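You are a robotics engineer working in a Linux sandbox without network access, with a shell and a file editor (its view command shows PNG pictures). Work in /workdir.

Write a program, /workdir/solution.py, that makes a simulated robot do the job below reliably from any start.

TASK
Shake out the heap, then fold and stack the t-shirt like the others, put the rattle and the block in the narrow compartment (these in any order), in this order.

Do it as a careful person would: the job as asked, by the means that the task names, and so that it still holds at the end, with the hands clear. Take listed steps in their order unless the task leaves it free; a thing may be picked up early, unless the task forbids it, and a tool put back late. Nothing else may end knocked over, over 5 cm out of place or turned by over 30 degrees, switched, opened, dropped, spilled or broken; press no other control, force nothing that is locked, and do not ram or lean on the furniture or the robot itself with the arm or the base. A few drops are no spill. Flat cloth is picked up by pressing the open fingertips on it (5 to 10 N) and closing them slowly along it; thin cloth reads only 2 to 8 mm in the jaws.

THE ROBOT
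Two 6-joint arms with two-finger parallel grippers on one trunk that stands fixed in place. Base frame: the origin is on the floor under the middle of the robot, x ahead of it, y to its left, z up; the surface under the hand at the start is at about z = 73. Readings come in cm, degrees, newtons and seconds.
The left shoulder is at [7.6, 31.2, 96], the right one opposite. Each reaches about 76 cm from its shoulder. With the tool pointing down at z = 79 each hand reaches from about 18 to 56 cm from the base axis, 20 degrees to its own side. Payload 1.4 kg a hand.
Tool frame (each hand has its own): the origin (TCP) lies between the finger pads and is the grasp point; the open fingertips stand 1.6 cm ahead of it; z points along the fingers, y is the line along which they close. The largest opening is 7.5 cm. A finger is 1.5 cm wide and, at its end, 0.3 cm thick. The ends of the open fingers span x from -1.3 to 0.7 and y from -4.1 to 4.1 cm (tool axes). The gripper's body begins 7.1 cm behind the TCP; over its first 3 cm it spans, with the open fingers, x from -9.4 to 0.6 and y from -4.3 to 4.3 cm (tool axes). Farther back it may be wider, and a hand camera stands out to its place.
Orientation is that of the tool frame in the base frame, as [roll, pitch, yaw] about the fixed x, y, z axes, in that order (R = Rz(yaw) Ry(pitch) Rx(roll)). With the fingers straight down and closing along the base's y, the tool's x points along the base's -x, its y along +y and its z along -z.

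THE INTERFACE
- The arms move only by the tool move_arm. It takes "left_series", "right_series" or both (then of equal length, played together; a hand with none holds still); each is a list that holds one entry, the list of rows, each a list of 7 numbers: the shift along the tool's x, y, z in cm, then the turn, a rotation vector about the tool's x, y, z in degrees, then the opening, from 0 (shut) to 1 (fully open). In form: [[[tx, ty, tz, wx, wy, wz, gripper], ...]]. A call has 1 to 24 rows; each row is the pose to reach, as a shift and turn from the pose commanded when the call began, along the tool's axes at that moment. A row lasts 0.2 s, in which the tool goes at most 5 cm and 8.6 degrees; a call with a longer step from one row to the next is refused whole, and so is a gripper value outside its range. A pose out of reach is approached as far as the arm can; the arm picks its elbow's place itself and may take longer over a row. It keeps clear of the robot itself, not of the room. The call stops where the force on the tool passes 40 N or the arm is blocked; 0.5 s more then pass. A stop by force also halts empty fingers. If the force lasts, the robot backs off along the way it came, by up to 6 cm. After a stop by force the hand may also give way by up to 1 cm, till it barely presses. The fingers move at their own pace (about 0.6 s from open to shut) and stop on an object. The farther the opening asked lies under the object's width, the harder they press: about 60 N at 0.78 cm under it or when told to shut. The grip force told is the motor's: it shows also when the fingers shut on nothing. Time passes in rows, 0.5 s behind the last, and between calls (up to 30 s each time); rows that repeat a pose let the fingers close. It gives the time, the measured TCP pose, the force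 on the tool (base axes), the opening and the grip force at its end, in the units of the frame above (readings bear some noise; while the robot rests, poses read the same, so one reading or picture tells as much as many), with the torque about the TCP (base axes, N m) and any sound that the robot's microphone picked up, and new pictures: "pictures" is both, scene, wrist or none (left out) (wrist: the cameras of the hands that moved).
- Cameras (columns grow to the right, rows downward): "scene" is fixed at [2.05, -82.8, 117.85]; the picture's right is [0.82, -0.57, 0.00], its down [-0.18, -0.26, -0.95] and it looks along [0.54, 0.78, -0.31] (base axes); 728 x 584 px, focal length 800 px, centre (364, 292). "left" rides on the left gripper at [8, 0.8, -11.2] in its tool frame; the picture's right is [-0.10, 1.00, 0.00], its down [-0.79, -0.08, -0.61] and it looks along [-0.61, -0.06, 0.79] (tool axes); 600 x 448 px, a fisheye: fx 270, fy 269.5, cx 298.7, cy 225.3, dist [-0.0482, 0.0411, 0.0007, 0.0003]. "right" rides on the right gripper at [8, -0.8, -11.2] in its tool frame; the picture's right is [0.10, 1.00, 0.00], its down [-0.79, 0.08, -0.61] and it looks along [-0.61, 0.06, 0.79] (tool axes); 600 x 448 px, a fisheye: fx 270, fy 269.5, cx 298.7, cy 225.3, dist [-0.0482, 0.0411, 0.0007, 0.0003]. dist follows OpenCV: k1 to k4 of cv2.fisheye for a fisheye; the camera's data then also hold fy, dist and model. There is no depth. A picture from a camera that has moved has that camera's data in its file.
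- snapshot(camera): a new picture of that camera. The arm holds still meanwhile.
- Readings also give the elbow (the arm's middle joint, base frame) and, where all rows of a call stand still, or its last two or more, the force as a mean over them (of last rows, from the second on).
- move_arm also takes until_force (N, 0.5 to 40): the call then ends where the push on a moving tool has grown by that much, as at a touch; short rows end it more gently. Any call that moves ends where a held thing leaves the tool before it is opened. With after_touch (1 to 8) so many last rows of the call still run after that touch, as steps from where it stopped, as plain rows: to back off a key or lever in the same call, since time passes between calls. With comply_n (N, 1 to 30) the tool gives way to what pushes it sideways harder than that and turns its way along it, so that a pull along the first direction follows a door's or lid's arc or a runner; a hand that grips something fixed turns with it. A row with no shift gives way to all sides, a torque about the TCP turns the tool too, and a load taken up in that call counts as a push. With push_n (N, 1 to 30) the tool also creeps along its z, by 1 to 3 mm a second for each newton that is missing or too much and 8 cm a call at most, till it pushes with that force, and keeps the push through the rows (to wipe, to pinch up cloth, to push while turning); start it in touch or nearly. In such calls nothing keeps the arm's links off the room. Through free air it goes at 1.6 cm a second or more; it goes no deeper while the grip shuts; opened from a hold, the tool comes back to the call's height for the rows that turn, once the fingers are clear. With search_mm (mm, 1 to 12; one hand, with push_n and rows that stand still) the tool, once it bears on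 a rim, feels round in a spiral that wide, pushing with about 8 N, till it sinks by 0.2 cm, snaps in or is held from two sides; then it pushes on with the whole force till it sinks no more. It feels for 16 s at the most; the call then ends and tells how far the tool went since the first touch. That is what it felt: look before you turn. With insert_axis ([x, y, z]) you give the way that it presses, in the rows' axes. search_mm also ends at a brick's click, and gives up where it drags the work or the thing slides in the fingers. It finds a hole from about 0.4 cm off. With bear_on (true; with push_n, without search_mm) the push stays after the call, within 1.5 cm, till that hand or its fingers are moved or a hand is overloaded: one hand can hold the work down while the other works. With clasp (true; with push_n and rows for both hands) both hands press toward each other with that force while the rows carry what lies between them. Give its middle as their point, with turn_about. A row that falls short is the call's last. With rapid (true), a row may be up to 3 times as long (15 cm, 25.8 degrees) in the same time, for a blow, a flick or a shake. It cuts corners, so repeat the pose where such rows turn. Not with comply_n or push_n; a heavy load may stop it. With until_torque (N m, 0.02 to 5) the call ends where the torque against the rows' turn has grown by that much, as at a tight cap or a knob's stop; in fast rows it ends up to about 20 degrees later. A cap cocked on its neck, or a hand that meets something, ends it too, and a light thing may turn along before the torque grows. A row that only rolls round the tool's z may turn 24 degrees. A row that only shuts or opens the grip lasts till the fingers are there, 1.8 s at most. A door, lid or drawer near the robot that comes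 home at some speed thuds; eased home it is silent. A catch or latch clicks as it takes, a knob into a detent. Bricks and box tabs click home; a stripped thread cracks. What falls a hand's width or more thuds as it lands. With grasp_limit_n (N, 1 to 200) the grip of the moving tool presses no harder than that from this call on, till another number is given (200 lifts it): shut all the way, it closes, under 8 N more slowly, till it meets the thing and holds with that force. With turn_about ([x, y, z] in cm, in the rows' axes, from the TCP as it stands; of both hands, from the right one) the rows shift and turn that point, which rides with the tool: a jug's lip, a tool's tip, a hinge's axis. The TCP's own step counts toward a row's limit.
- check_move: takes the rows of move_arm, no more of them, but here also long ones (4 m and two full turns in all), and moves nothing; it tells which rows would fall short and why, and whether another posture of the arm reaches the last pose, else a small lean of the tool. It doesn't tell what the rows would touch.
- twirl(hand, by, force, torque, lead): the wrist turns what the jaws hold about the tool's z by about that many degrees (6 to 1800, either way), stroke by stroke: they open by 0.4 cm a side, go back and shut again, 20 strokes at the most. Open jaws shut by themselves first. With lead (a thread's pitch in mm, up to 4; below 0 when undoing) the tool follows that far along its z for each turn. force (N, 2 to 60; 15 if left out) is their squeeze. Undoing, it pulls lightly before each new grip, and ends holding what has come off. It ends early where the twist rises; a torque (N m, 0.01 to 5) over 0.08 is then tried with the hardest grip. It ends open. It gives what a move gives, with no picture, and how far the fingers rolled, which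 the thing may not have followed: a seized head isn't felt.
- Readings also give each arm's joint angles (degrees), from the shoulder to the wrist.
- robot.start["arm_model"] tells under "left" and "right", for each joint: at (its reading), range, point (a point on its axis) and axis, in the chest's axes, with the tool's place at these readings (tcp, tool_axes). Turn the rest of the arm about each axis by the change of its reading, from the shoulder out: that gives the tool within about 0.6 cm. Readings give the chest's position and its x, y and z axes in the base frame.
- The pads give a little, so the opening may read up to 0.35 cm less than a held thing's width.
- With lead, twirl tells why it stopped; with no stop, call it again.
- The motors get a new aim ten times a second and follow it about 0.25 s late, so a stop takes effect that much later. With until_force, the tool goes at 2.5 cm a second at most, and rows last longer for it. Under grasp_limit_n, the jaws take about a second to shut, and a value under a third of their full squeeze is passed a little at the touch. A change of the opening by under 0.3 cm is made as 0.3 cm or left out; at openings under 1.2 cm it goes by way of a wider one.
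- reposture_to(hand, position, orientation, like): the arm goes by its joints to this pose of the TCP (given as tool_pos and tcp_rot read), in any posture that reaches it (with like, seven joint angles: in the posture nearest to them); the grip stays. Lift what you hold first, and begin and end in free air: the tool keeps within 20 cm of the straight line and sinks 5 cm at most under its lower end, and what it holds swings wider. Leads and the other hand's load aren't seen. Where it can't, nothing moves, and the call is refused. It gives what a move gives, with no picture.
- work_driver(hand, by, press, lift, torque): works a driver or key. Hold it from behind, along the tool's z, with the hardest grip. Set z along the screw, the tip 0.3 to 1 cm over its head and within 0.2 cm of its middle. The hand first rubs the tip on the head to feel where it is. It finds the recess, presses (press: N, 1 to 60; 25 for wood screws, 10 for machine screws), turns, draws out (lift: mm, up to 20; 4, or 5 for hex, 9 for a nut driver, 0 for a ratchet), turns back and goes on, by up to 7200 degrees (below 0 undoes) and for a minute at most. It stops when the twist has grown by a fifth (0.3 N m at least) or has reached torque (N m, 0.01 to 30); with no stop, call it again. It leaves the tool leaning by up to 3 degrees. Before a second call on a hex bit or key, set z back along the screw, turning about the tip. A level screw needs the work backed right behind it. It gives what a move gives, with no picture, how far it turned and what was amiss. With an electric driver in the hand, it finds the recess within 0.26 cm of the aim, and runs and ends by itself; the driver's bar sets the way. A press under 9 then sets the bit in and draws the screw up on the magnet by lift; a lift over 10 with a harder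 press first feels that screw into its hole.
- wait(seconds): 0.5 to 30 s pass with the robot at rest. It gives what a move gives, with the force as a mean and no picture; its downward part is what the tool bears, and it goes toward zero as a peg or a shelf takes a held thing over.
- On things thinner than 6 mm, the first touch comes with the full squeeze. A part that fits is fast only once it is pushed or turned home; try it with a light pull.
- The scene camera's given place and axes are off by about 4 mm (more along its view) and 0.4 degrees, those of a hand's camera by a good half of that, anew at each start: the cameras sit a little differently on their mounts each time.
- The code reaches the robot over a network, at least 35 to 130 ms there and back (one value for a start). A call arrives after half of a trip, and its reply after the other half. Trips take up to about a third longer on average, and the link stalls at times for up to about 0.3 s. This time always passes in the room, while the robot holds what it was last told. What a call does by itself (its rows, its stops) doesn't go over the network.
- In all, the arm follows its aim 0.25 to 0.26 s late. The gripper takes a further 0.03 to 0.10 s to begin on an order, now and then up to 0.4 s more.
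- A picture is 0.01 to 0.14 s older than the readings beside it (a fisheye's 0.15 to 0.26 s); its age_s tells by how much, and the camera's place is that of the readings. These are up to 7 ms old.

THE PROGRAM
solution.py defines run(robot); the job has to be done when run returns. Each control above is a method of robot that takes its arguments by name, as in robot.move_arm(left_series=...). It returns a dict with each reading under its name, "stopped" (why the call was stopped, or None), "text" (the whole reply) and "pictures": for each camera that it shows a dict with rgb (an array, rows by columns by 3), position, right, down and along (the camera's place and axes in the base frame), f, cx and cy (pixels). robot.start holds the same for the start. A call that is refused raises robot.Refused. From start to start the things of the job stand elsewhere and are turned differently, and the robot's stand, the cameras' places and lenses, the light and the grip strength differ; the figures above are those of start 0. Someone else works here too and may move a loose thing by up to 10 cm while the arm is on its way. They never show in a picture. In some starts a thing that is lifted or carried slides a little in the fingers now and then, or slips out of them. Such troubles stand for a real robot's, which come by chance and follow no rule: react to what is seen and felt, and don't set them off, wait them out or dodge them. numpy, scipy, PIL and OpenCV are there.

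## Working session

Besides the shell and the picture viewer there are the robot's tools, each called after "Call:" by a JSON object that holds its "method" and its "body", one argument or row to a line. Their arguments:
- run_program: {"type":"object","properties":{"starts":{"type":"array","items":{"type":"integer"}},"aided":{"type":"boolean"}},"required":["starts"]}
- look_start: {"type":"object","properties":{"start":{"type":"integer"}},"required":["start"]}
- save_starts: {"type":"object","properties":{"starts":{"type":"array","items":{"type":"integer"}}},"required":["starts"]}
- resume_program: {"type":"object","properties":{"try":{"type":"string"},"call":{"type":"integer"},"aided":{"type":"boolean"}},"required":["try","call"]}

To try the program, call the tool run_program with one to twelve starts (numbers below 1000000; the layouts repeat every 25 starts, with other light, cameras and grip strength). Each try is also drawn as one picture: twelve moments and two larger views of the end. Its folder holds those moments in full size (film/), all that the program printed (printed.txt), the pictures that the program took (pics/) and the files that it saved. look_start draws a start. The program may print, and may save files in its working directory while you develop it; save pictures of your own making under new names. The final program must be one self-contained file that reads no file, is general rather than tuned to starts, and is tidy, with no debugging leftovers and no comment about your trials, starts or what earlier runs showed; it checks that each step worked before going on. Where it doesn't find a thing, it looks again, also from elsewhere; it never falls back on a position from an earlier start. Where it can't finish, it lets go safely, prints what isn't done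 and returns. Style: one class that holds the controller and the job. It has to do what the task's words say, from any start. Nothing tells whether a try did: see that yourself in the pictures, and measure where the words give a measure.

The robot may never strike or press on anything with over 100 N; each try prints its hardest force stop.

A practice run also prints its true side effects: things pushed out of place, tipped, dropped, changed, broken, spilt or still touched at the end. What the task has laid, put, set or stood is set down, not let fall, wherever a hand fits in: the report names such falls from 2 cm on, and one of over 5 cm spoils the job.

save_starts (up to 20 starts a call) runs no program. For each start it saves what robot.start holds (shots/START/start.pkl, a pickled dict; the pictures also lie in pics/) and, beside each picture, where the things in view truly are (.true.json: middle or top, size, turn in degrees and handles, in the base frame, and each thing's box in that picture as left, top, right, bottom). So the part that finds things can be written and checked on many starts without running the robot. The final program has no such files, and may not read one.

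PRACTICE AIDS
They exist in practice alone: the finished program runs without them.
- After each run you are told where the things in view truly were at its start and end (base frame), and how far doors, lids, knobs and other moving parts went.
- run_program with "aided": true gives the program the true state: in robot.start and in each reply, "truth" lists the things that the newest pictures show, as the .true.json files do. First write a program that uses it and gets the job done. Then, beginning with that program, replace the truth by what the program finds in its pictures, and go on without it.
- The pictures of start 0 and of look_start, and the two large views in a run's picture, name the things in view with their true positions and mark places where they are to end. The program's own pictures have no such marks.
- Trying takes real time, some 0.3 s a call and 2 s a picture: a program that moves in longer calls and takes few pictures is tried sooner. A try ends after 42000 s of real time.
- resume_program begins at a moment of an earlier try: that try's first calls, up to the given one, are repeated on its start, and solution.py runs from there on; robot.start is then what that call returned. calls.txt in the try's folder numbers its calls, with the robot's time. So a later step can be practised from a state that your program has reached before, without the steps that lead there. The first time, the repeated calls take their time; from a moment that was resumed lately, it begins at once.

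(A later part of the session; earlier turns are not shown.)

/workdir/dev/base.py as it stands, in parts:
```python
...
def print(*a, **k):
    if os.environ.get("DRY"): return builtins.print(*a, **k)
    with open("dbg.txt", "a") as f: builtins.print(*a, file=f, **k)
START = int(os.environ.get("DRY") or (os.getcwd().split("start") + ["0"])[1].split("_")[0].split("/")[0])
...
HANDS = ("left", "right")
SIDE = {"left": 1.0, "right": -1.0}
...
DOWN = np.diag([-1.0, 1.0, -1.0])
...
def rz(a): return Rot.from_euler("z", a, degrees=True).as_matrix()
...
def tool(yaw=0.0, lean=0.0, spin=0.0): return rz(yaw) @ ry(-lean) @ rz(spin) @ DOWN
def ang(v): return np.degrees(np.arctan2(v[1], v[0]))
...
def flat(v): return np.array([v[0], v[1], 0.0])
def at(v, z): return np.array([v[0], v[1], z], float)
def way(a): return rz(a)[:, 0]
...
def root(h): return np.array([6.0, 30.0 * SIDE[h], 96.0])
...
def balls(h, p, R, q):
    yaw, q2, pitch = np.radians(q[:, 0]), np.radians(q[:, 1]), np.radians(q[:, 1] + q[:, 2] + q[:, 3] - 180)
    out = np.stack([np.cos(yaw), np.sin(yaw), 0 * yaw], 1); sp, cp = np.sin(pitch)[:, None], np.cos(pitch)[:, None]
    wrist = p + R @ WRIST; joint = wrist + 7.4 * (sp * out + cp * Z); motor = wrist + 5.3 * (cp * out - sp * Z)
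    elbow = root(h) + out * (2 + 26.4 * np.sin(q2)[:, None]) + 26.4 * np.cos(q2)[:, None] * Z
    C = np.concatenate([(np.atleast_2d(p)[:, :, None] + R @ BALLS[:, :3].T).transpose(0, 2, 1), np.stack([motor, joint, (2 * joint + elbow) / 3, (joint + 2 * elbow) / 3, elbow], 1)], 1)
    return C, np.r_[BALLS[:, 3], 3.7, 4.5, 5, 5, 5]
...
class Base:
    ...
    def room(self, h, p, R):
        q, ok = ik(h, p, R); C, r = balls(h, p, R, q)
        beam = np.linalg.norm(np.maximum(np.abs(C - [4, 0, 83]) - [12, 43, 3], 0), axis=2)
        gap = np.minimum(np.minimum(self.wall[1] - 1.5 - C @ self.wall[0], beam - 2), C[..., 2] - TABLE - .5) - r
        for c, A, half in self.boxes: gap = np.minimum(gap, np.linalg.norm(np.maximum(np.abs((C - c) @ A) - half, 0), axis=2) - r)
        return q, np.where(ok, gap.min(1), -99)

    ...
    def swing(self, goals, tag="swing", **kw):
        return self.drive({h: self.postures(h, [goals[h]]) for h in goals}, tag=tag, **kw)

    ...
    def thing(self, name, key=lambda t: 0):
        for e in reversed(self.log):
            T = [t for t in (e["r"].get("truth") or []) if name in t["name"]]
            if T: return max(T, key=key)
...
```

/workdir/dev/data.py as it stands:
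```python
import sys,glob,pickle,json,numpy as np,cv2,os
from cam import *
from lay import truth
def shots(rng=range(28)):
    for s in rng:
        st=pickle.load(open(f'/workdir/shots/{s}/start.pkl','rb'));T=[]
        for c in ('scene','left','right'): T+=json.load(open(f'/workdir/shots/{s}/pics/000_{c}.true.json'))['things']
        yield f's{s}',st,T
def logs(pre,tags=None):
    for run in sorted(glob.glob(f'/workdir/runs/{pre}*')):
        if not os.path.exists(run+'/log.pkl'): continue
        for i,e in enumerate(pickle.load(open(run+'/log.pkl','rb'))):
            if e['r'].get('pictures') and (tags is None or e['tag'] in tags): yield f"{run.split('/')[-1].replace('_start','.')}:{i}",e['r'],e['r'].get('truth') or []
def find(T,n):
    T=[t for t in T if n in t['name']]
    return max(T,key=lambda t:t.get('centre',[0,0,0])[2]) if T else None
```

View /tmp/v.png

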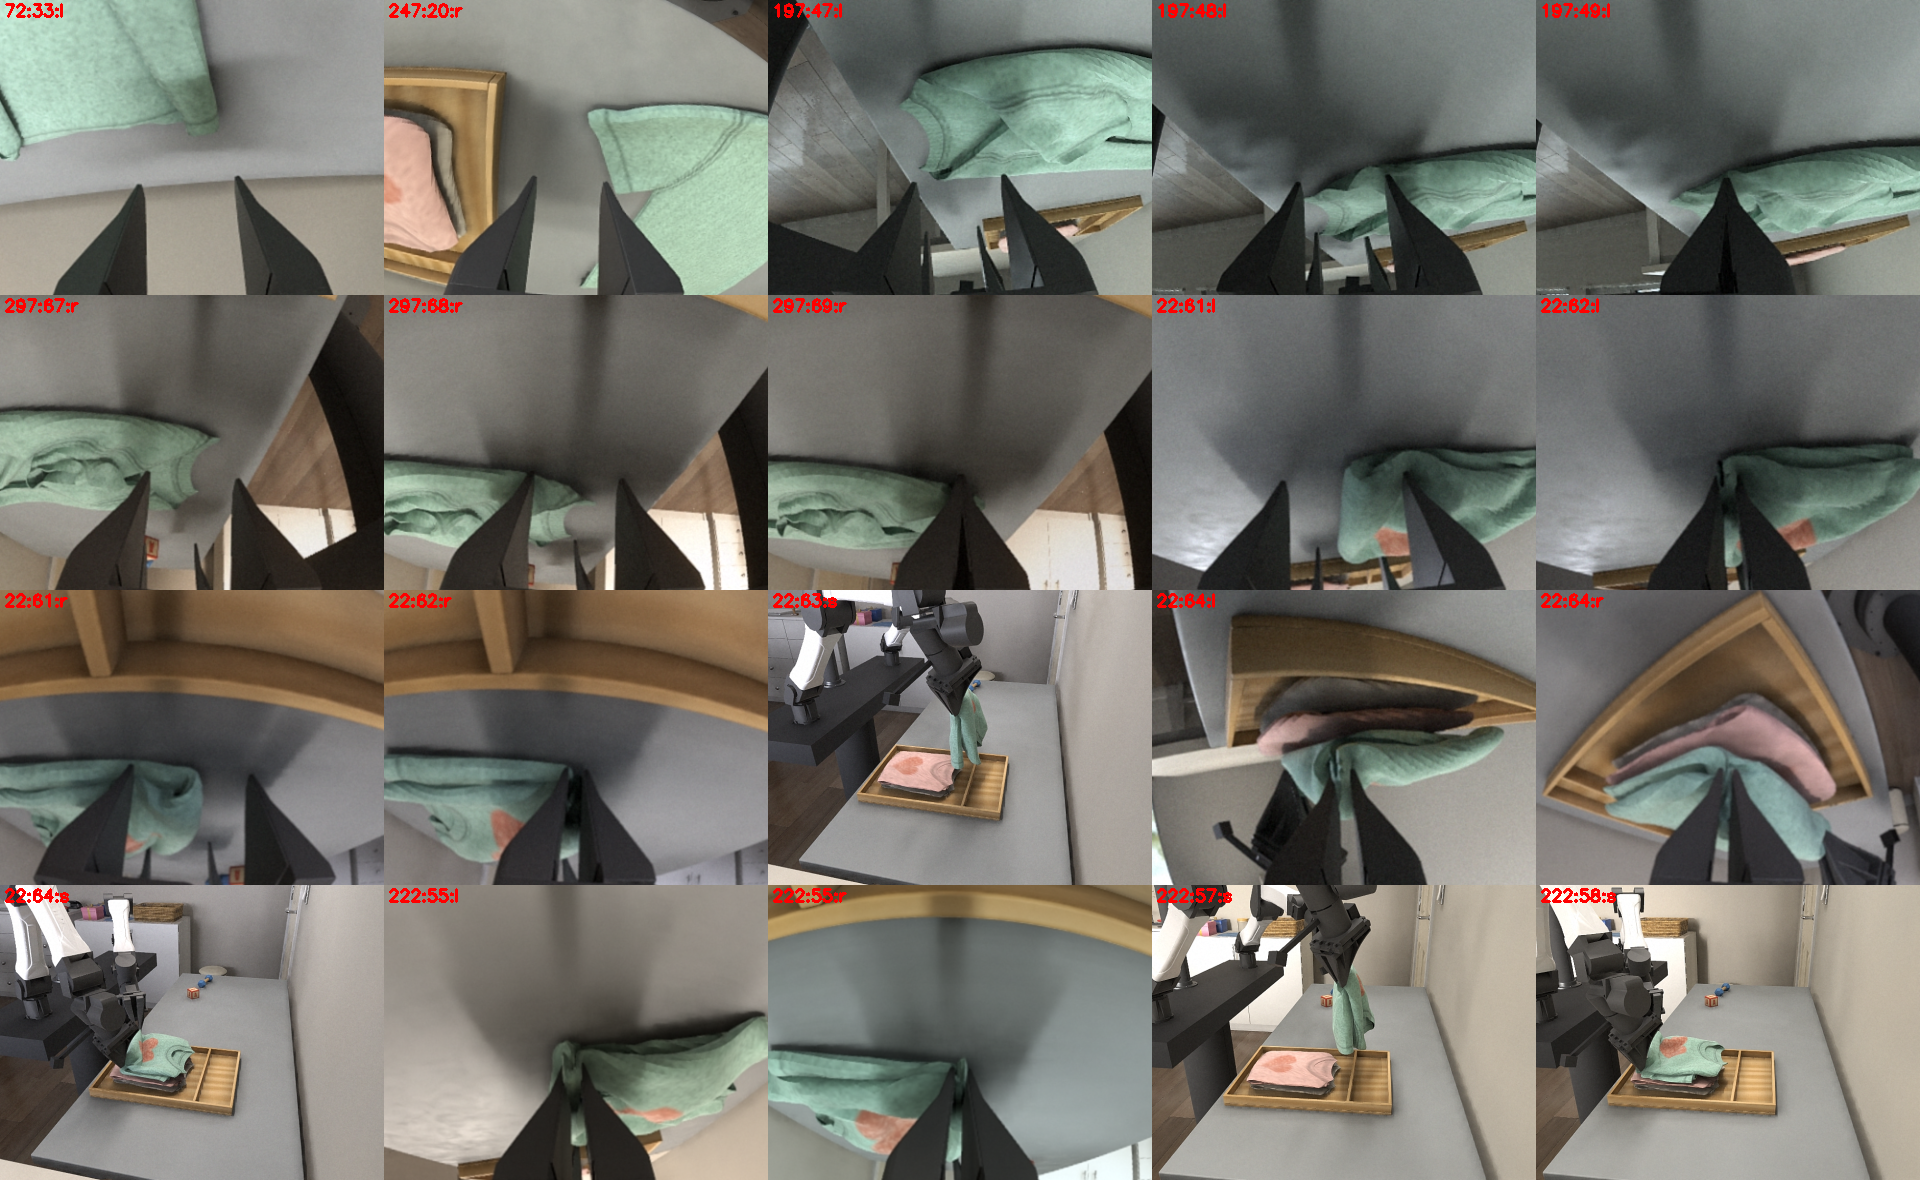

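```bash
cd /workdir/dev; cat lay.py cam.py tab.py heap.py; cat dry.py; python - <<'E'
from data import *
import numpy as np
for n,st,T in shots(range(25)):
    s=find(T,'green');c=find(T,'compartment');r=find(T,'rattle');b=find(T,'block');t=find(T,'tray');p=find(T,'folded')
    f=lambda t,k='centre':None if t is None else tuple(int(round(v)) for v in t[k][:2])
    a=np.degrees(np.arctan2(*(np.array(s['neck'])-s['centre'])[1::-1]))+23
    print(n,'heap',f(s),round(a),'comp',f(c,'top'),c and c['yaw']+90,'pile',f(p),'rat',f(r),'blk',f(b),np.round(st['left_tool_pos']),np.round(st['right_tool_pos']),np.round(st['pictures']['scene']['position']))
E
```

```text
import sys,pickle,cv2,json,numpy as np
sys.path.insert(0,'/workdir/dev')
from cam import *
def truth(s):
    T={}
    for c in ('scene','left','right'):
        for t in json.load(open(f'/workdir/shots/{s}/pics/000_{c}.true.json'))['things']: T[t['name']]=t
    return T
if __name__=='__main__':
    ims=[];S=2.6;x=(-20,100);y=(-85,65)
    for s in range(25):
        st=pickle.load(open(f'/workdir/shots/{s}/start.pkl','rb'));T=truth(s)
        a=top(st['pictures']['right'],x=x,y=y,s=S);b=top(st['pictures']['left'],x=x,y=y,s=S)
        im=a.copy();k=int((y[1]-22)*S);im[:,:k]=b[:,:k]
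        px=lambda p:(int((y[1]-p[1])*S),int((x[1]-p[0])*S))
        for sy in (30,-30): cv2.circle(im,px((6,sy)),int(62*S),(255,255,0),1);cv2.circle(im,px((6,sy)),3,(255,255,0),-1)
        cv2.putText(im,str(s),(4,20),0,.7,(255,0,0),2);ims.append(im)
        g=[t for n,t in T.items() if 'green' in n][0];c=np.array(g['centre']);v=np.array(g['neck'])-c
        if s==0: print(T)
        print(s,'heap',c[:2],'a %.0f'%(np.degrees(np.arctan2(v[1],v[0]))+23),[(n[:14],t.get('centre',t.get('middle',t.get('top')))[:2],t.get('turn')) for n,t in T.items() if 'green' not in n and 'compart' not in n and 'shirt' not in n])
    cv2.imwrite('/tmp/v.png',np.vstack([np.hstack(ims[i:i+5]) for i in range(0,25,5)])[...,::-1])
import numpy as np, cv2
def camR(P): return np.array([P['right'],P['down'],P['along']],float).T
def project(P,X,R=None,t=None):
    R=camR(P) if R is None else R; t=P['position'] if t is None else t
    v=(np.asarray(X,float)-t)@R
    if 'dist' in P:
        r=np.hypot(v[...,0],v[...,1])+1e-9; th=np.arctan2(r,v[...,2]); k=P['dist']; t2=th*th
        d=th*(1+t2*(k[0]+t2*(k[1]+t2*(k[2]+t2*k[3]))))/r
        return np.stack([P['cx']+P['f']*d*v[...,0],P['cy']+P['fy']*d*v[...,1]],-1)
    z=np.maximum(v[...,2],1e-3)
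    return np.stack([P['cx']+P['f']*v[...,0]/z,P['cy']+P['f']*v[...,1]/z],-1)
def rays(P,uv,R=None):
    R=camR(P) if R is None else R; uv=np.asarray(uv,float)
    x=(uv[...,0]-P['cx'])/P['f']; y=(uv[...,1]-P['cy'])/P.get('fy',P['f'])
    if 'dist' in P:
        d=np.hypot(x,y)+1e-9; th=np.linspace(0,1.7,400);k=P['dist'];t2=th*th
        th=np.interp(d,th*(1+t2*(k[0]+t2*(k[1]+t2*(k[2]+t2*k[3])))),th)
        v=np.stack([x/d*np.sin(th),y/d*np.sin(th),np.cos(th)],-1)
    else:
        v=np.stack([x,y,np.ones_like(x)],-1); v/=np.linalg.norm(v,axis=-1,keepdims=True)
    return v@R.T
def top(P,z=73.3,x=(10,80),y=(-60,60),s=8,R=None,t=None):
    X,Y=np.meshgrid(np.arange(x[1],x[0],-1/s),np.arange(y[1],y[0],-1/s),indexing='ij')
    uv=project(P,np.stack([X,Y,np.full_like(X,z)],-1),R,t).astype(np.float32)
    return cv2.remap(P['rgb'],uv[...,0],uv[...,1],cv2.INTER_CUBIC)
from data import *
import time
way=lambda a:np.array([np.cos(np.radians(a)),np.sin(np.radians(a)),0])
def edge_score(pic,angs,offs,heap):
    L=np.log(cv2.GaussianBlur(pic['rgb'].astype(np.float32),(0,0),1.2)+6); H,W=L.shape[:2]
    ok=np.ones((H,W),np.uint8)
    if 'dist' in pic: ok[:]=0; cv2.circle(ok,(299,225),290,1,-1); ok[185:,130:470]=0
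    out=[]
    for a in angs:
        n,t=way(a),way(a+90)
        X=offs[:,None,None]*n+(heap@t+np.arange(-45,46,1.0))[None,:,None]*t+[0,0,73]
        uv=project(pic,X).astype(np.float32); e=np.array(pic['position']); hid=np.zeros(X.shape[:2],bool)
        for z in (80,86):
            B=X+(e-X)*(z-73)/(e[2]-73); hid|=(B[...,0]<17.5)&(np.abs(B[...,1])<44.5)
        V=cv2.remap(L,uv,None,cv2.INTER_LINEAR); good=(cv2.remap(ok,uv,None,cv2.INTER_NEAREST)>0)&~hid
        d=V[4:]-V[:-4]; g=good[4:]&good[:-4]
        near=(np.clip(d[...,2],-.3,.3)*g).mean(1); far=(np.minimum(np.abs(d[...,1])+2*np.abs(d[...,0]-d[...,2]),.2)*g).mean(1)
        out.append([near,far])
    return np.array(out)
ims=[];S=2.6;x=(-20,100);y=(-85,65);res={}
for n,st,T in shots(range(25)):
    heap=np.array(find(T,'green')['centre'])*[1,1,0];angs=np.arange(-60,30,1.);offs=np.arange(0,110,.5);t=time.time()
    sc={c:edge_score(st['pictures'][c],angs,offs,heap) for c in ('scene','right','left')}
    s=sc['scene']; o=offs[2:-2]; d=np.array([heap@way(a) for a in angs])[:,None]-o
    near=np.where((d>8)&(d<44),s[:,0],0); far=np.where((d<-8)&(d>-44),s[:,1],0)
    sm=lambda a:cv2.GaussianBlur(a,(0,0),1.5,sigmaY=.5)
    i,j=np.unravel_index(sm(near).argmax(),near.shape); k,l=np.unravel_index(sm(far).argmax(),far.shape)
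    r=np.where((d>8)&(d<44),sc['right'][:,0],0); m,q=np.unravel_index(sm(r).argmax(),r.shape)
    print(n,'near',angs[i],o[j],round(near[i,j],2),'far',angs[k],o[l],round(far[k,l],2),'right',angs[m],o[q],round(r[m,q],2),np.round(st['pictures']['scene']['position']),round(time.time()-t,1))
    im=st['pictures']['scene']['rgb'].copy()
    for a,v in ((angs[i],o[j]),(angs[k],o[l])):
        X=v*way(a)+(heap@way(a+90)+np.arange(-45,46,4.0))[:,None]*way(a+90)+[0,0,73]
        for p in project(st['pictures']['scene'],X): cv2.circle(im,tuple(np.clip(p,-99,999).astype(int)),3,(255,0,0),-1)
    cv2.putText(im,n,(4,40),0,1.3,(255,0,0),3);ims.append(cv2.resize(im,(274,220),interpolation=cv2.INTER_AREA))
ims+=[0*ims[0]]*3
cv2.imwrite('/tmp/v.png',np.vstack([np.hstack(ims[i:i+7]) for i in range(0,28,7)])[...,::-1])
import sys,pickle,cv2,numpy as np
from cam import *
out=[]
for s in sys.argv[1].split(','):
    L=pickle.load(open(f'/workdir/runs/013_start{s}/log.pkl','rb'))
    t=[t for t in L[0]['r']['truth'] if 'green' in t['name']][0];c=t['centre']
    for k in ('right',):
        P=L[0]['r']['pictures'][k];half=17;W=680
        im=top(P,z=74.5,x=(c[0]-half,c[0]+half),y=(c[1]-half,c[1]+half),s=20)[:W,:W].astype(float);im=np.clip(im*140/max(30,np.median(im)),0,255).astype(np.uint8)
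        for n,p in zip('0123N',t['own_corners']+[t['neck']]):
            cv2.putText(im,n,(int((c[1]+half-p[1])*20),int((c[0]+half-p[0])*20)),0,.6,(255,0,0),2)
        out.append(im)
cv2.imwrite('/tmp/v.png',np.hstack(out)[...,::-1])
"""Kinematic stand-in for the robot: checks rows and reach only."""
import sys, pickle, json, runpy, copy, os
import numpy as np
os.environ['DRY']=os.environ.get('DRY',sys.argv[1])
from base import *
class Fake:
    class Refused(Exception): pass
    def __init__(s, st):
        s.start = st; s.cur = dict(st); s.cur.pop("arm_model", 0); s.t = 0
        s.p = {h: (np.array(st[h + "_tool_pos"]), Rot.from_euler("xyz", st[h + "_tcp_rot"], degrees=True).as_matrix()) for h in HANDS}
    def move_arm(s, **kw):
        k = 3 if kw.get("rapid") else 1
        for h in HANDS:
            if h + "_series" in kw:
                rows = np.array(kw[h + "_series"][0]); p0, R0 = s.p[h]; assert len(rows) <= 24
                for r in rows:
                    p, R = p0 + R0 @ r[:3], R0 @ Rot.from_rotvec(r[3:6], degrees=True).as_matrix()
                    assert np.linalg.norm(p - s.p[h][0]) <= 5 * k and np.degrees(Rot.from_matrix(R @ s.p[h][1].T).magnitude()) <= 8.6 * k, "step"
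                    s.p[h] = (p, R)
                s.cur[h + "_tool_pos"] = list(p); s.cur[h + "_tcp_rot"] = list(Rot.from_matrix(R).as_euler("xyz", degrees=True))
                s.cur[h + "_grip_width"] = max(.4, 7.5 * r[6])
        s.t += .2 * len(rows) + .6; s.cur["clock"] = round(s.t, 1)
        return dict(s.cur)
    def snapshot(s, **k): return dict(s.cur)
    wait = snapshot
if len(sys.argv) > 2:
    import glob
    L = pickle.load(open(glob.glob(f"/workdir/runs/{sys.argv[1]}*")[0] + "/log.pkl", "rb")); st = dict(L[int(sys.argv[2])]["r"])
else:
    st = pickle.load(open(f"/workdir/shots/{int(sys.argv[1])%25}/start.pkl", "rb"))
    st["truth"] = sum((json.load(open(f"/workdir/shots/{int(sys.argv[1])%25}/pics/000_{c}.true.json"))["things"] for c in ("scene", "left", "right")), [])
    if not any("folded" in t["name"] for t in st["truth"]): st["truth"].append(dict(name="folded", centre=[43, -48, 76], yaw=-90))
os.chdir("/tmp")
runpy.run_path("/workdir/solution.py")["run"](Fake(st))
s0 heap (44, 3) 0 comp (62, -29) 6.0 pile (45, -31) rat (42, 17) blk (58, 27) [ 26.  47. 100.] [ 25. -11. 103.] [  2. -83. 118.]
s1 heap (53, 0) 15 comp (68, -38) -16.0 pile (51, -33) rat (52, 24) blk (43, 35) [25. 48. 98.] [ 31. -12.  96.] [  29. -102.  112.]
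s2 heap (40, -13) -12 comp (50, -52) 5.0 pile (33, -54) rat (43, 22) blk (32, 23) [32. 10. 96.] [ 33. -22.  96.] [  -0. -109.  120.]
s3 heap (31, -10) -6 comp (55, -44) 5.0 pile (37, -46) rat (41, 24) blk (29, 21) [ 28.  44. 101.] [ 34. -20.  96.] [  -2. -101.  119.]
s4 heap (35, -30) -24 comp (28, -63) -37.0 pile (14, -53) rat (70, -26) blk (71, 4) [32. 35. 96.] [ 25. -36.  99.] [120.  35. 118.]
s5 heap (48, -10) 9 comp (66, -51) -11.0 pile (48, -48) rat (56, 19) blk (40, 23) [27. 44. 96.] [ 30. -14.  96.] [  47. -110.  132.]
s6 heap (41, -32) -45 comp (24, -62) -54.0 pile (13, -48) rat (58, 3) blk (43, -11) [32. 35. 96.] [ 27. -29. 100.] [107.  38. 118.]
s7 heap (41, -3) 0 comp (62, -35) -2.0 pile (44, -35) rat (32, 33) blk (43, 16) [ 26.  46. 101.] [ 31. -12.  99.] [  45. -101.  112.]
s8 heap (33, -42) -19 comp (23, -71) -54.0 pile (13, -56) rat (58, 0) blk (56, -16) [32. 35. 96.] [ 30. -42.  98.] [102.  37. 135.]
s9 heap (50, -6) -54 comp (30, -47) -48.0 pile (18, -34) rat (68, 15) blk (51, 22) [28. 44. 96.] [ 37. -23.  96.] [140.  68. 131.]
s10 heap (42, -38) -42 comp (32, -72) -41.0 pile (18, -60) rat (63, -11) blk (45, -8) [32. 35. 96.] [ 32. -39. 101.] [ 88.  62. 116.]
s11 heap (39, 13) 20 comp (58, -26) 6.0 pile (41, -28) rat (31, 40) blk (55, 30) [ 31.  25. 102.] [27. -2. 96.] [ 46.  97. 118.]
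s12 heap (48, 0) 7 comp (66, -32) 6.0 pile (48, -35) rat (51, 37) blk (38, 42) [23. 50. 96.] [ 26.  -9. 100.] [   5. -127.  121.]
s13 heap (40, -34) -24 comp (36, -59) -40.0 pile (22, -48) rat (62, -1) blk (47, -16) [32. 35. 96.] [ 30. -31. 100.] [116.  36. 114.]
s14 heap (36, -5) 14 comp (57, -48) -20.0 pile (40, -43) rat (35, 19) blk (29, 33) [35. 18. 96.] [ 31. -12. 100.] [  -4. -138.  141.]
s15 heap (34, -34) -17 comp (21, -71) -21.0 pile (5, -65) rat (63, -6) blk (51, 4) [32. 35. 96.] [ 28. -34.  96.] [126.  62. 144.]
s16 heap (45, -29) 12 comp (64, -59) 7.0 pile None rat (41, -5) blk (51, 16) [31. 37. 96.] [ 28. -28. 101.] [   0. -111.  123.]
s17 heap (48, 0) -7 comp (66, -42) -15.0 pile (49, -37) rat (37, 30) blk (41, 46) [33. 21. 96.] [32. -9. 96.] [ 32.  96. 131.]
s18 heap (47, 10) -13 comp (71, -21) -3.0 pile (53, -21) rat (50, 37) blk (32, 39) [35. 28. 96.] [27. -2. 96.] [ 67.  99. 106.]
s19 heap (37, -40) -42 comp (21, -74) -30.0 pile (6, -66) rat (66, -15) blk (41, -12) [31. 35. 96.] [ 26. -34.  96.] [ 86.  59. 123.]
s20 heap (43, -33) -42 comp (22, -69) -69.0 pile (15, -52) rat (58, -16) blk (53, 8) [32. 35. 96.] [ 30. -32. 102.] [142.  48. 131.]
s21 heap (35, -14) -13 comp (50, -56) -11.0 pile (33, -53) rat (48, 20) blk (58, 30) [28. 43. 96.] [ 35. -25.  96.] [-25. -93. 124.]
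s22 heap (47, -5) -7 comp (65, -43) 3.0 pile (47, -45) rat (41, 39) blk (39, 22) [ 29.  17. 102.] [ 30. -14. 101.] [  67. -101.  126.]
s23 heap (48, 10) 24 comp (65, -33) -16.0 pile (48, -29) rat (48, 32) blk (33, 47) [34. 31. 96.] [32. -9. 96.] [ 43. 104. 115.]
s24 heap (37, 13) -2 comp (53, -26) -20.0 pile (36, -20) rat (57, 55) blk (27, 53) [19. 63. 96.] [27.  1. 96.] [-23.  99. 119.]
```

```bash
cd /workdir/dev; cat calib.py; python - <<'E'
import pickle
L=pickle.load(open('/workdir/runs/018_start22/log.pkl','rb'))
for t in L[67]['r']['truth']: print(t)
print(L[67]['r']['pictures']['right'].keys())
E
for s in 22 47 72 97 122 147 172 197 222 247 272 297; do echo $s $(grep slip ../runs/018_start$s/dbg.txt | sed 's/slip//; s/ 0\. *\].*//; s/right/R/; s/left/L/'); done
```

```text
"""Rotation error of the wrist pictures about the TCP, from the tray's outline and the toys."""
import sys;sys.path.insert(0,'/workdir/dev')
from data import *
from scipy.spatial.transform import Rotation as Rot
from scipy.optimize import least_squares
np.set_printoptions(precision=1,suppress=True,linewidth=200)
def way(a): return np.array([np.cos(np.radians(a)),np.sin(np.radians(a)),0])
def marks(P,T):
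    L=np.log(cv2.GaussianBlur(P['rgb'].astype(np.float32),(0,0),.8)+3);u=L[...,0]-L[...,1];v=L[...,2]-L[...,1]
    out=[]
    def blob(mask,X,size):
        p=project(P,X);d=np.linalg.norm(X-np.array(P['position']));A=(270*size/d)**2
        if not(15<p[0]<585 and 12<p[1]<400) or (p[1]>175 and abs(p[0]-300)<100+(p[1]-175)): return
        n,lab,st,c=cv2.connectedComponentsWithStats(cv2.morphologyEx(mask.astype(np.uint8),cv2.MORPH_CLOSE,np.ones((7,7))))
        k=[i for i in range(1,n) if .5*A<st[i,4]<2.2*A and np.linalg.norm(c[i]-p)<30]
        if k:
            i=min(k,key=lambda i:np.linalg.norm(c[i]-p));M=cv2.moments(cv2.convexHull(cv2.findNonZero((lab==i).astype(np.uint8))))
            out.append((X,np.array([M['m10'],M['m01']])/M['m00']))
    t=find(T,'block')
    if t: blob(u>.45,np.array(t['centre']),4.2)
    t=find(T,'rattle')
    if t:
        n0=len(out)
        for s in (1,-1): blob((v-u>.55),np.array(t['centre'])+s*4.1*way(t['yaw']),3.3)
        if len(out)-n0==2 and np.linalg.norm(out[-1][1]-out[-2][1])>3: a,b=out.pop(),out.pop();out.append(((a[0]+b[0])/2,project(P,np.array(P['position'])+sum(rays(P,x[1])*np.linalg.norm(x[0]-P['position']) for x in (a,b))/2)))
        else: del out[n0:]
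    t=find(T,'folded')
    if t and t['centre'][2]>76: blob(u>.33,np.array(t['centre'])+[0,0,.9]-2.3*way(t['yaw']+90),6)
    return out
if __name__=='__main__':
  for n,r,T in (shots() if sys.argv[1]=='s' else logs(sys.argv[1])):
    for h in ('left','right'):
        if h not in r['pictures'] or h+'_tool_pos' not in r: continue
        P=r['pictures'][h];M=marks(P,T)
        if len(M)<2: continue
        p=np.array(r[h+'_tool_pos']);X=np.array([m[0] for m in M]);U=np.array([m[1] for m in M])
        def res(w):
            D=Rot.from_rotvec(w,degrees=True).as_matrix()
            return np.r_[(project(P,X,D@camR(P),p+D@(P['position']-p))-U).ravel(),w*.4]
        s=least_squares(res,np.zeros(3));R=Rot.from_euler('xyz',r[h+'_tcp_rot'],degrees=True).as_matrix()
        print(n,h[0],len(M),'tool',R.T@s.x,'res %.1f'%np.abs(s.fun[:-3]).max(),'px',(U-project(P,X)).mean(0),np.array(r[h+'_joint angles'])[[0,1,3,4,5,6]].astype(int))
{'name': 'green baby t-shirt', 'centre': [39.6, -33.1, 79.1], 'corners': [[32.3, -24.7, 79.2], [32.0, -41.8, 79.1], [48.9, -42.1, 78.7], [48.1, -23.7, 77.8]], 'top_z': 81.9, 'own_corners': [[44.9, -33.3, 78.6], [47.7, -39.1, 78.4], [40.5, -30.6, 80.3], [43.1, -29.1, 78.5]], 'lies_open': 0.3, 'neck': [49.5, -33.8, 77.8]}
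{'name': 'rattle', 'centre': [40.8, 39.3, 74.6], 'size': [11.4, 3.8, 3.3], 'yaw': -101.0, 'tilt': 0, 'foot_top_z': [73.0, 76.3]}
{'name': 'narrow compartment', 'top': [58.6, -33.9, 73.6], 'size': [23.4, 7.7], 'yaw': -89.0}
{'name': 'block', 'centre': [38.9, 22.1, 74.9], 'size': [3.8, 3.8, 3.8], 'yaw': -46.0, 'tilt': 0, 'foot_top_z': [73.0, 76.8]}
{'name': 'folded baby t-shirt', 'centre': [40.8, -34.7, 76.6], 'size': [18.0, 19.9, 2.0], 'yaw': -88.0, 'tilt': 0, 'foot_top_z': [75.6, 77.7]}
{'name': 'folded baby t-shirt', 'centre': [41.4, -34.1, 74.6], 'size': [18.0, 19.9, 2.0], 'yaw': -90.0, 'tilt': 0, 'foot_top_z': [73.3, 75.8]}
{'name': 'wooden gift tray', 'centre': [45.7, -34.2, 74.3], 'size': [25.0, 34.5, 2.6], 'yaw': -89.0, 'tilt': 0, 'foot_top_z': [73.0, 75.6]}
dict_keys(['position', 'right', 'down', 'along', 'f', 'cx', 'cy', 'fy', 'dist', 'model', 'age_s', 'rgb'])
22 R [-2. 1.4 L [-1.8 0.6 L [-1. 0.6 R [-1.6 0.2 L [-0.6 3. R [-0.4 0.8 L [-0.4 1.6 R [-0.4 -0.2
47 R [-2. 1.4 L [-1. 1.2 L [-0.8 1. L [-1.2 1.4 R [-0.8 0.8 L [-1. 1. R [-0.4 0.4
72 R [-1.6 1.8 L [-1.4 1. L [-4. 1.6
97 R [-2. 1.4 L [-1.2 1.2 L [-1. 0.8 L [-0.8 2.4 R [-0.6 0.8 L [-1.2 1.2 R [-1.4 -0.6
122 R [-2. 1.8 L [-0.6 1.8 L [-0.8 1. L [-0.8 3. R [-0.2 1. L [-0.4 1.4 R [-0.4 0.
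147 R [-1.6 1.4 L [-1.2 0.8 L [-1.4 0.8 L [-0.4 2.6 R [-0.2 0.2 L [-1. 0.2 R [-1.4 -0.8
172 R [-1.8 2. L [-1.2 1.6 L [-1.6 0.8 L [-0.4 3. R [-0.6 1. L [-0.4 0.8 R [-1. 0.6
197 R [-2. 2. L [-1.4 1. L [-0.8 1.2 R [-1. 0.4 L [-0.6 3.4 R [-0.6 1.2
222 R [-1.6 1.8 L [-1.2 1.4 L [-1. 0.8 L [-0.8 3. R [-0.4 1.2 L [-0.6 1.2 R [-0.2 0.2
247 R [-2. 1.
272 R [-1.6 1.8 L [-0.6 0.6 L [-1. 0.6 R [-1.6 0.4 L [-0.6 3. R [-0.4 1.4
297 R [-2. 2. L [-1.2 0.8 R [-1.4 0.6 R [-1.4 0.4 L [-1.8 1. L [-0.4 0.4 L [-1. 2.6 R [-0.8 1.2
```

```bash
cd /workdir/dev; python lay.py >/dev/null
```

```text
(no output)
```

View /tmp/v.png

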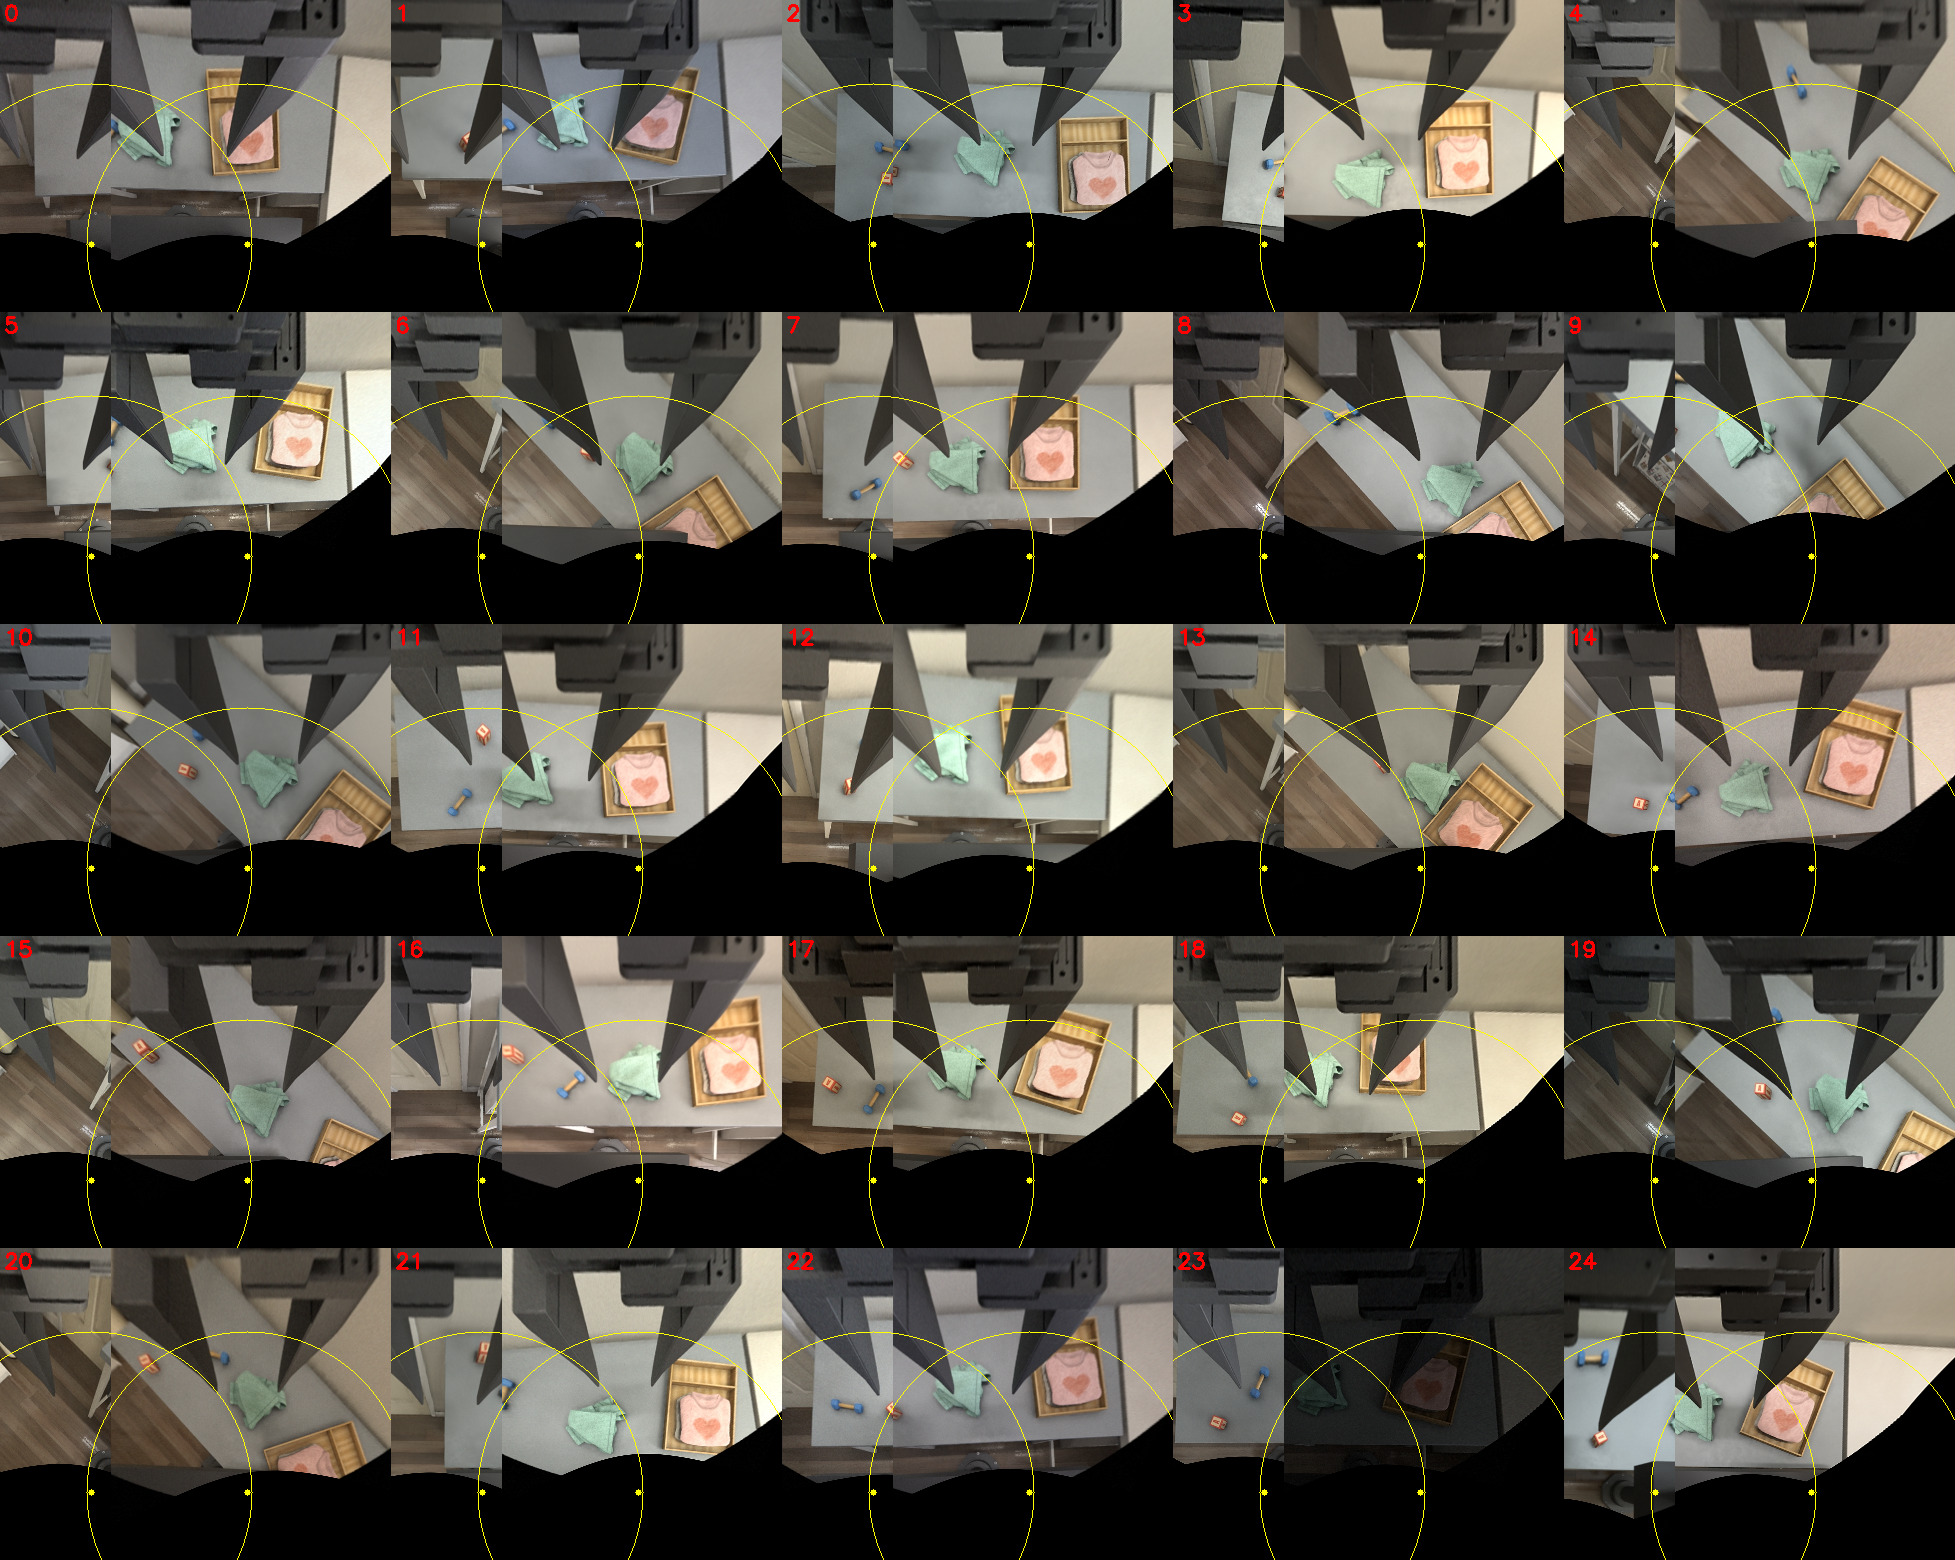

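```bash
cd /workdir/dev; cat > e14.py <<'E'

ROT = (4, 6, 8, 9, 10, 13, 15, 19, 20)
OFF = {**{k: 16 for k in (2, 3, 9, 14, 21, 24)}, 7: 21, 11: 21, 1: 31, 4: 31, 10: 31}
def job(b):
    k = START % 25; b.wall = (way(-45 * (k in ROT)), OFF.get(k, 26) + 48)
    rng = np.random.default_rng(START)
    pile = b.thing("compartment"); f = way(pile["yaw"] + 90); c = flat(pile["top"]) - 17.8 * f
    b.boxes = [(at(c + 5 * f, 73), rz(ang(f)), np.array([17.5, 12.7, 5.5]))]
    M = np.array([at(c, 77), at(pile["top"], 75)] + [b.thing(n)["centre"] for n in ("green", "green", "block", "rattle")])
    high = lambda h, a: (root(h) + rz(a) @ [22, 0, 14], tool(a, 25))
    for l, r in ((10, 35), (-15, -10), (-40, -60)):
        b.swing(dict(left=high("left", l), right=high("right", r)), grip=0.0, hold=1, pictures="both", tag="survey")
    C = {}
    for h in HANDS:
        n = 4000; U = lambda a, b: rng.uniform(a, b, n)
        hd = U(-50, 20) if h == "left" else U(-60, 40); r = U(22, 52)
        p = root(h) + np.c_[r * np.cos(np.radians(hd)), r * np.sin(np.radians(hd)), U(-8, 20)]
        R = Rot.from_euler("zxyz", np.c_[U(-105, 105), U(-40, 40), -U(-5, 60), hd], degrees=True).as_matrix() @ DOWN
        q, gap = b.room(h, p, R)
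        axes = np.array([[-.1 * SIDE[h], 1, 0], [-.79, -.08 * SIDE[h], -.61], [-.61, -.06 * SIDE[h], .79]])
        v = (M[None] - (p + R @ [8, 0, -11.2])[:, None]) @ R @ axes.T
        off = np.hypot(v[..., 0], v[..., 1]); s = 270 * np.arctan2(off, v[..., 2]) / off
        x, y = np.abs(s * v[..., 0]), s * v[..., 1]
        spare = np.minimum(np.minimum(y + 220, 285 - np.hypot(x, y)), np.minimum(10 + .7 * x, 70) - y)
        score = (spare > [40, 40, 70, 70, 20, 30]).sum(1) - 100 * (gap < 3) - 100 * (p @ b.wall[0] > b.wall[1] - 6) + U(0, 1.2)
        C[h] = [(p[i], R[i], balls(h, p[i], R[i][None], q[i][None])) for i in np.argsort(-score)[:150]]
    for i in range(12):
        while True:
            l, r = C["left"][rng.integers(150)], C["right"][rng.integers(150)]
            if (np.linalg.norm(l[2][0][0][:, None] - r[2][0][0][None], axis=2)).min() > 28: break
        b.swing(dict(left=l[:2], right=r[:2]), grip=0.0, hold=2, pictures="wrist", tag="cal")
E
cat base.py vis.py lib.py e14.py > ../solution.py; for s in 0 4 8 9 16 24; do timeout 100 python dry.py $s | grep -E "IK|Error|15 cal"; done
```

```text
ValueError: Expected axis specification to be a non-empty string of upto 3 characters, got zxyz
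ValueError: Expected axis specification to be a non-empty string of upto 3 characters, got zxyz
ValueError: Expected axis specification to be a non-empty string of upto 3 characters, got zxyz
ValueError: Expected axis specification to be a non-empty string of upto 3 characters, got zxyz
ValueError: Expected axis specification to be a non-empty string of upto 3 characters, got zxyz
ValueError: Expected axis specification to be a non-empty string of upto 3 characters, got zxyz
ValueError: Expected axis specification to be a non-empty string of upto 3 characters, got zxyz
ValueError: Expected axis specification to be a non-empty string of upto 3 characters, got zxyz
ValueError: Expected axis specification to be a non-empty string of upto 3 characters, got zxyz
ValueError: Expected axis specification to be a non-empty string of upto 3 characters, got zxyz
ValueError: Expected axis specification to be a non-empty string of upto 3 characters, got zxyz
ValueError: Expected axis specification to be a non-empty string of upto 3 characters, got zxyz
```

```bash
cd /workdir/dev; python - <<'E'
s=open('e14.py').read()
s=s.replace('''Rot.from_euler("zxyz", np.c_[U(-105, 105), U(-40, 40), -U(-5, 60), hd], degrees=True).as_matrix()''','''(Rot.from_euler("z", hd[:, None], degrees=True) * Rot.from_euler("zxy", np.c_[U(-105, 105), U(-40, 40), -U(-5, 60)], degrees=True)).as_matrix()''')
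open('e14.py','w').write(s)
E
cat base.py vis.py lib.py e14.py > ../solution.py; for s in 0 1 3 4 6 8 9 10 16 19 24 25; do timeout 100 python dry.py $s | grep -E "IK|Error|cal"|tail -1; done
```

```text
15 cal wall 0.4 clock 37.2 stop None
15 cal wall 0.4 clock 37.2 stop None
15 cal wall 0.4 clock 45.4 stop None
15 cal wall 0.4 clock 40.0 stop None
15 cal wall 0.4 clock 40.4 stop None
15 cal wall 0.4 clock 36.6 stop None
15 cal wall 0.4 clock 43.8 stop None
15 cal wall 0.4 clock 36.0 stop None
15 cal wall 0.4 clock 43.8 stop None
15 cal wall 0.4 clock 39.0 stop None
15 cal wall 0.4 clock 42.2 stop None
15 cal wall 0.4 clock 37.2 stop None
```

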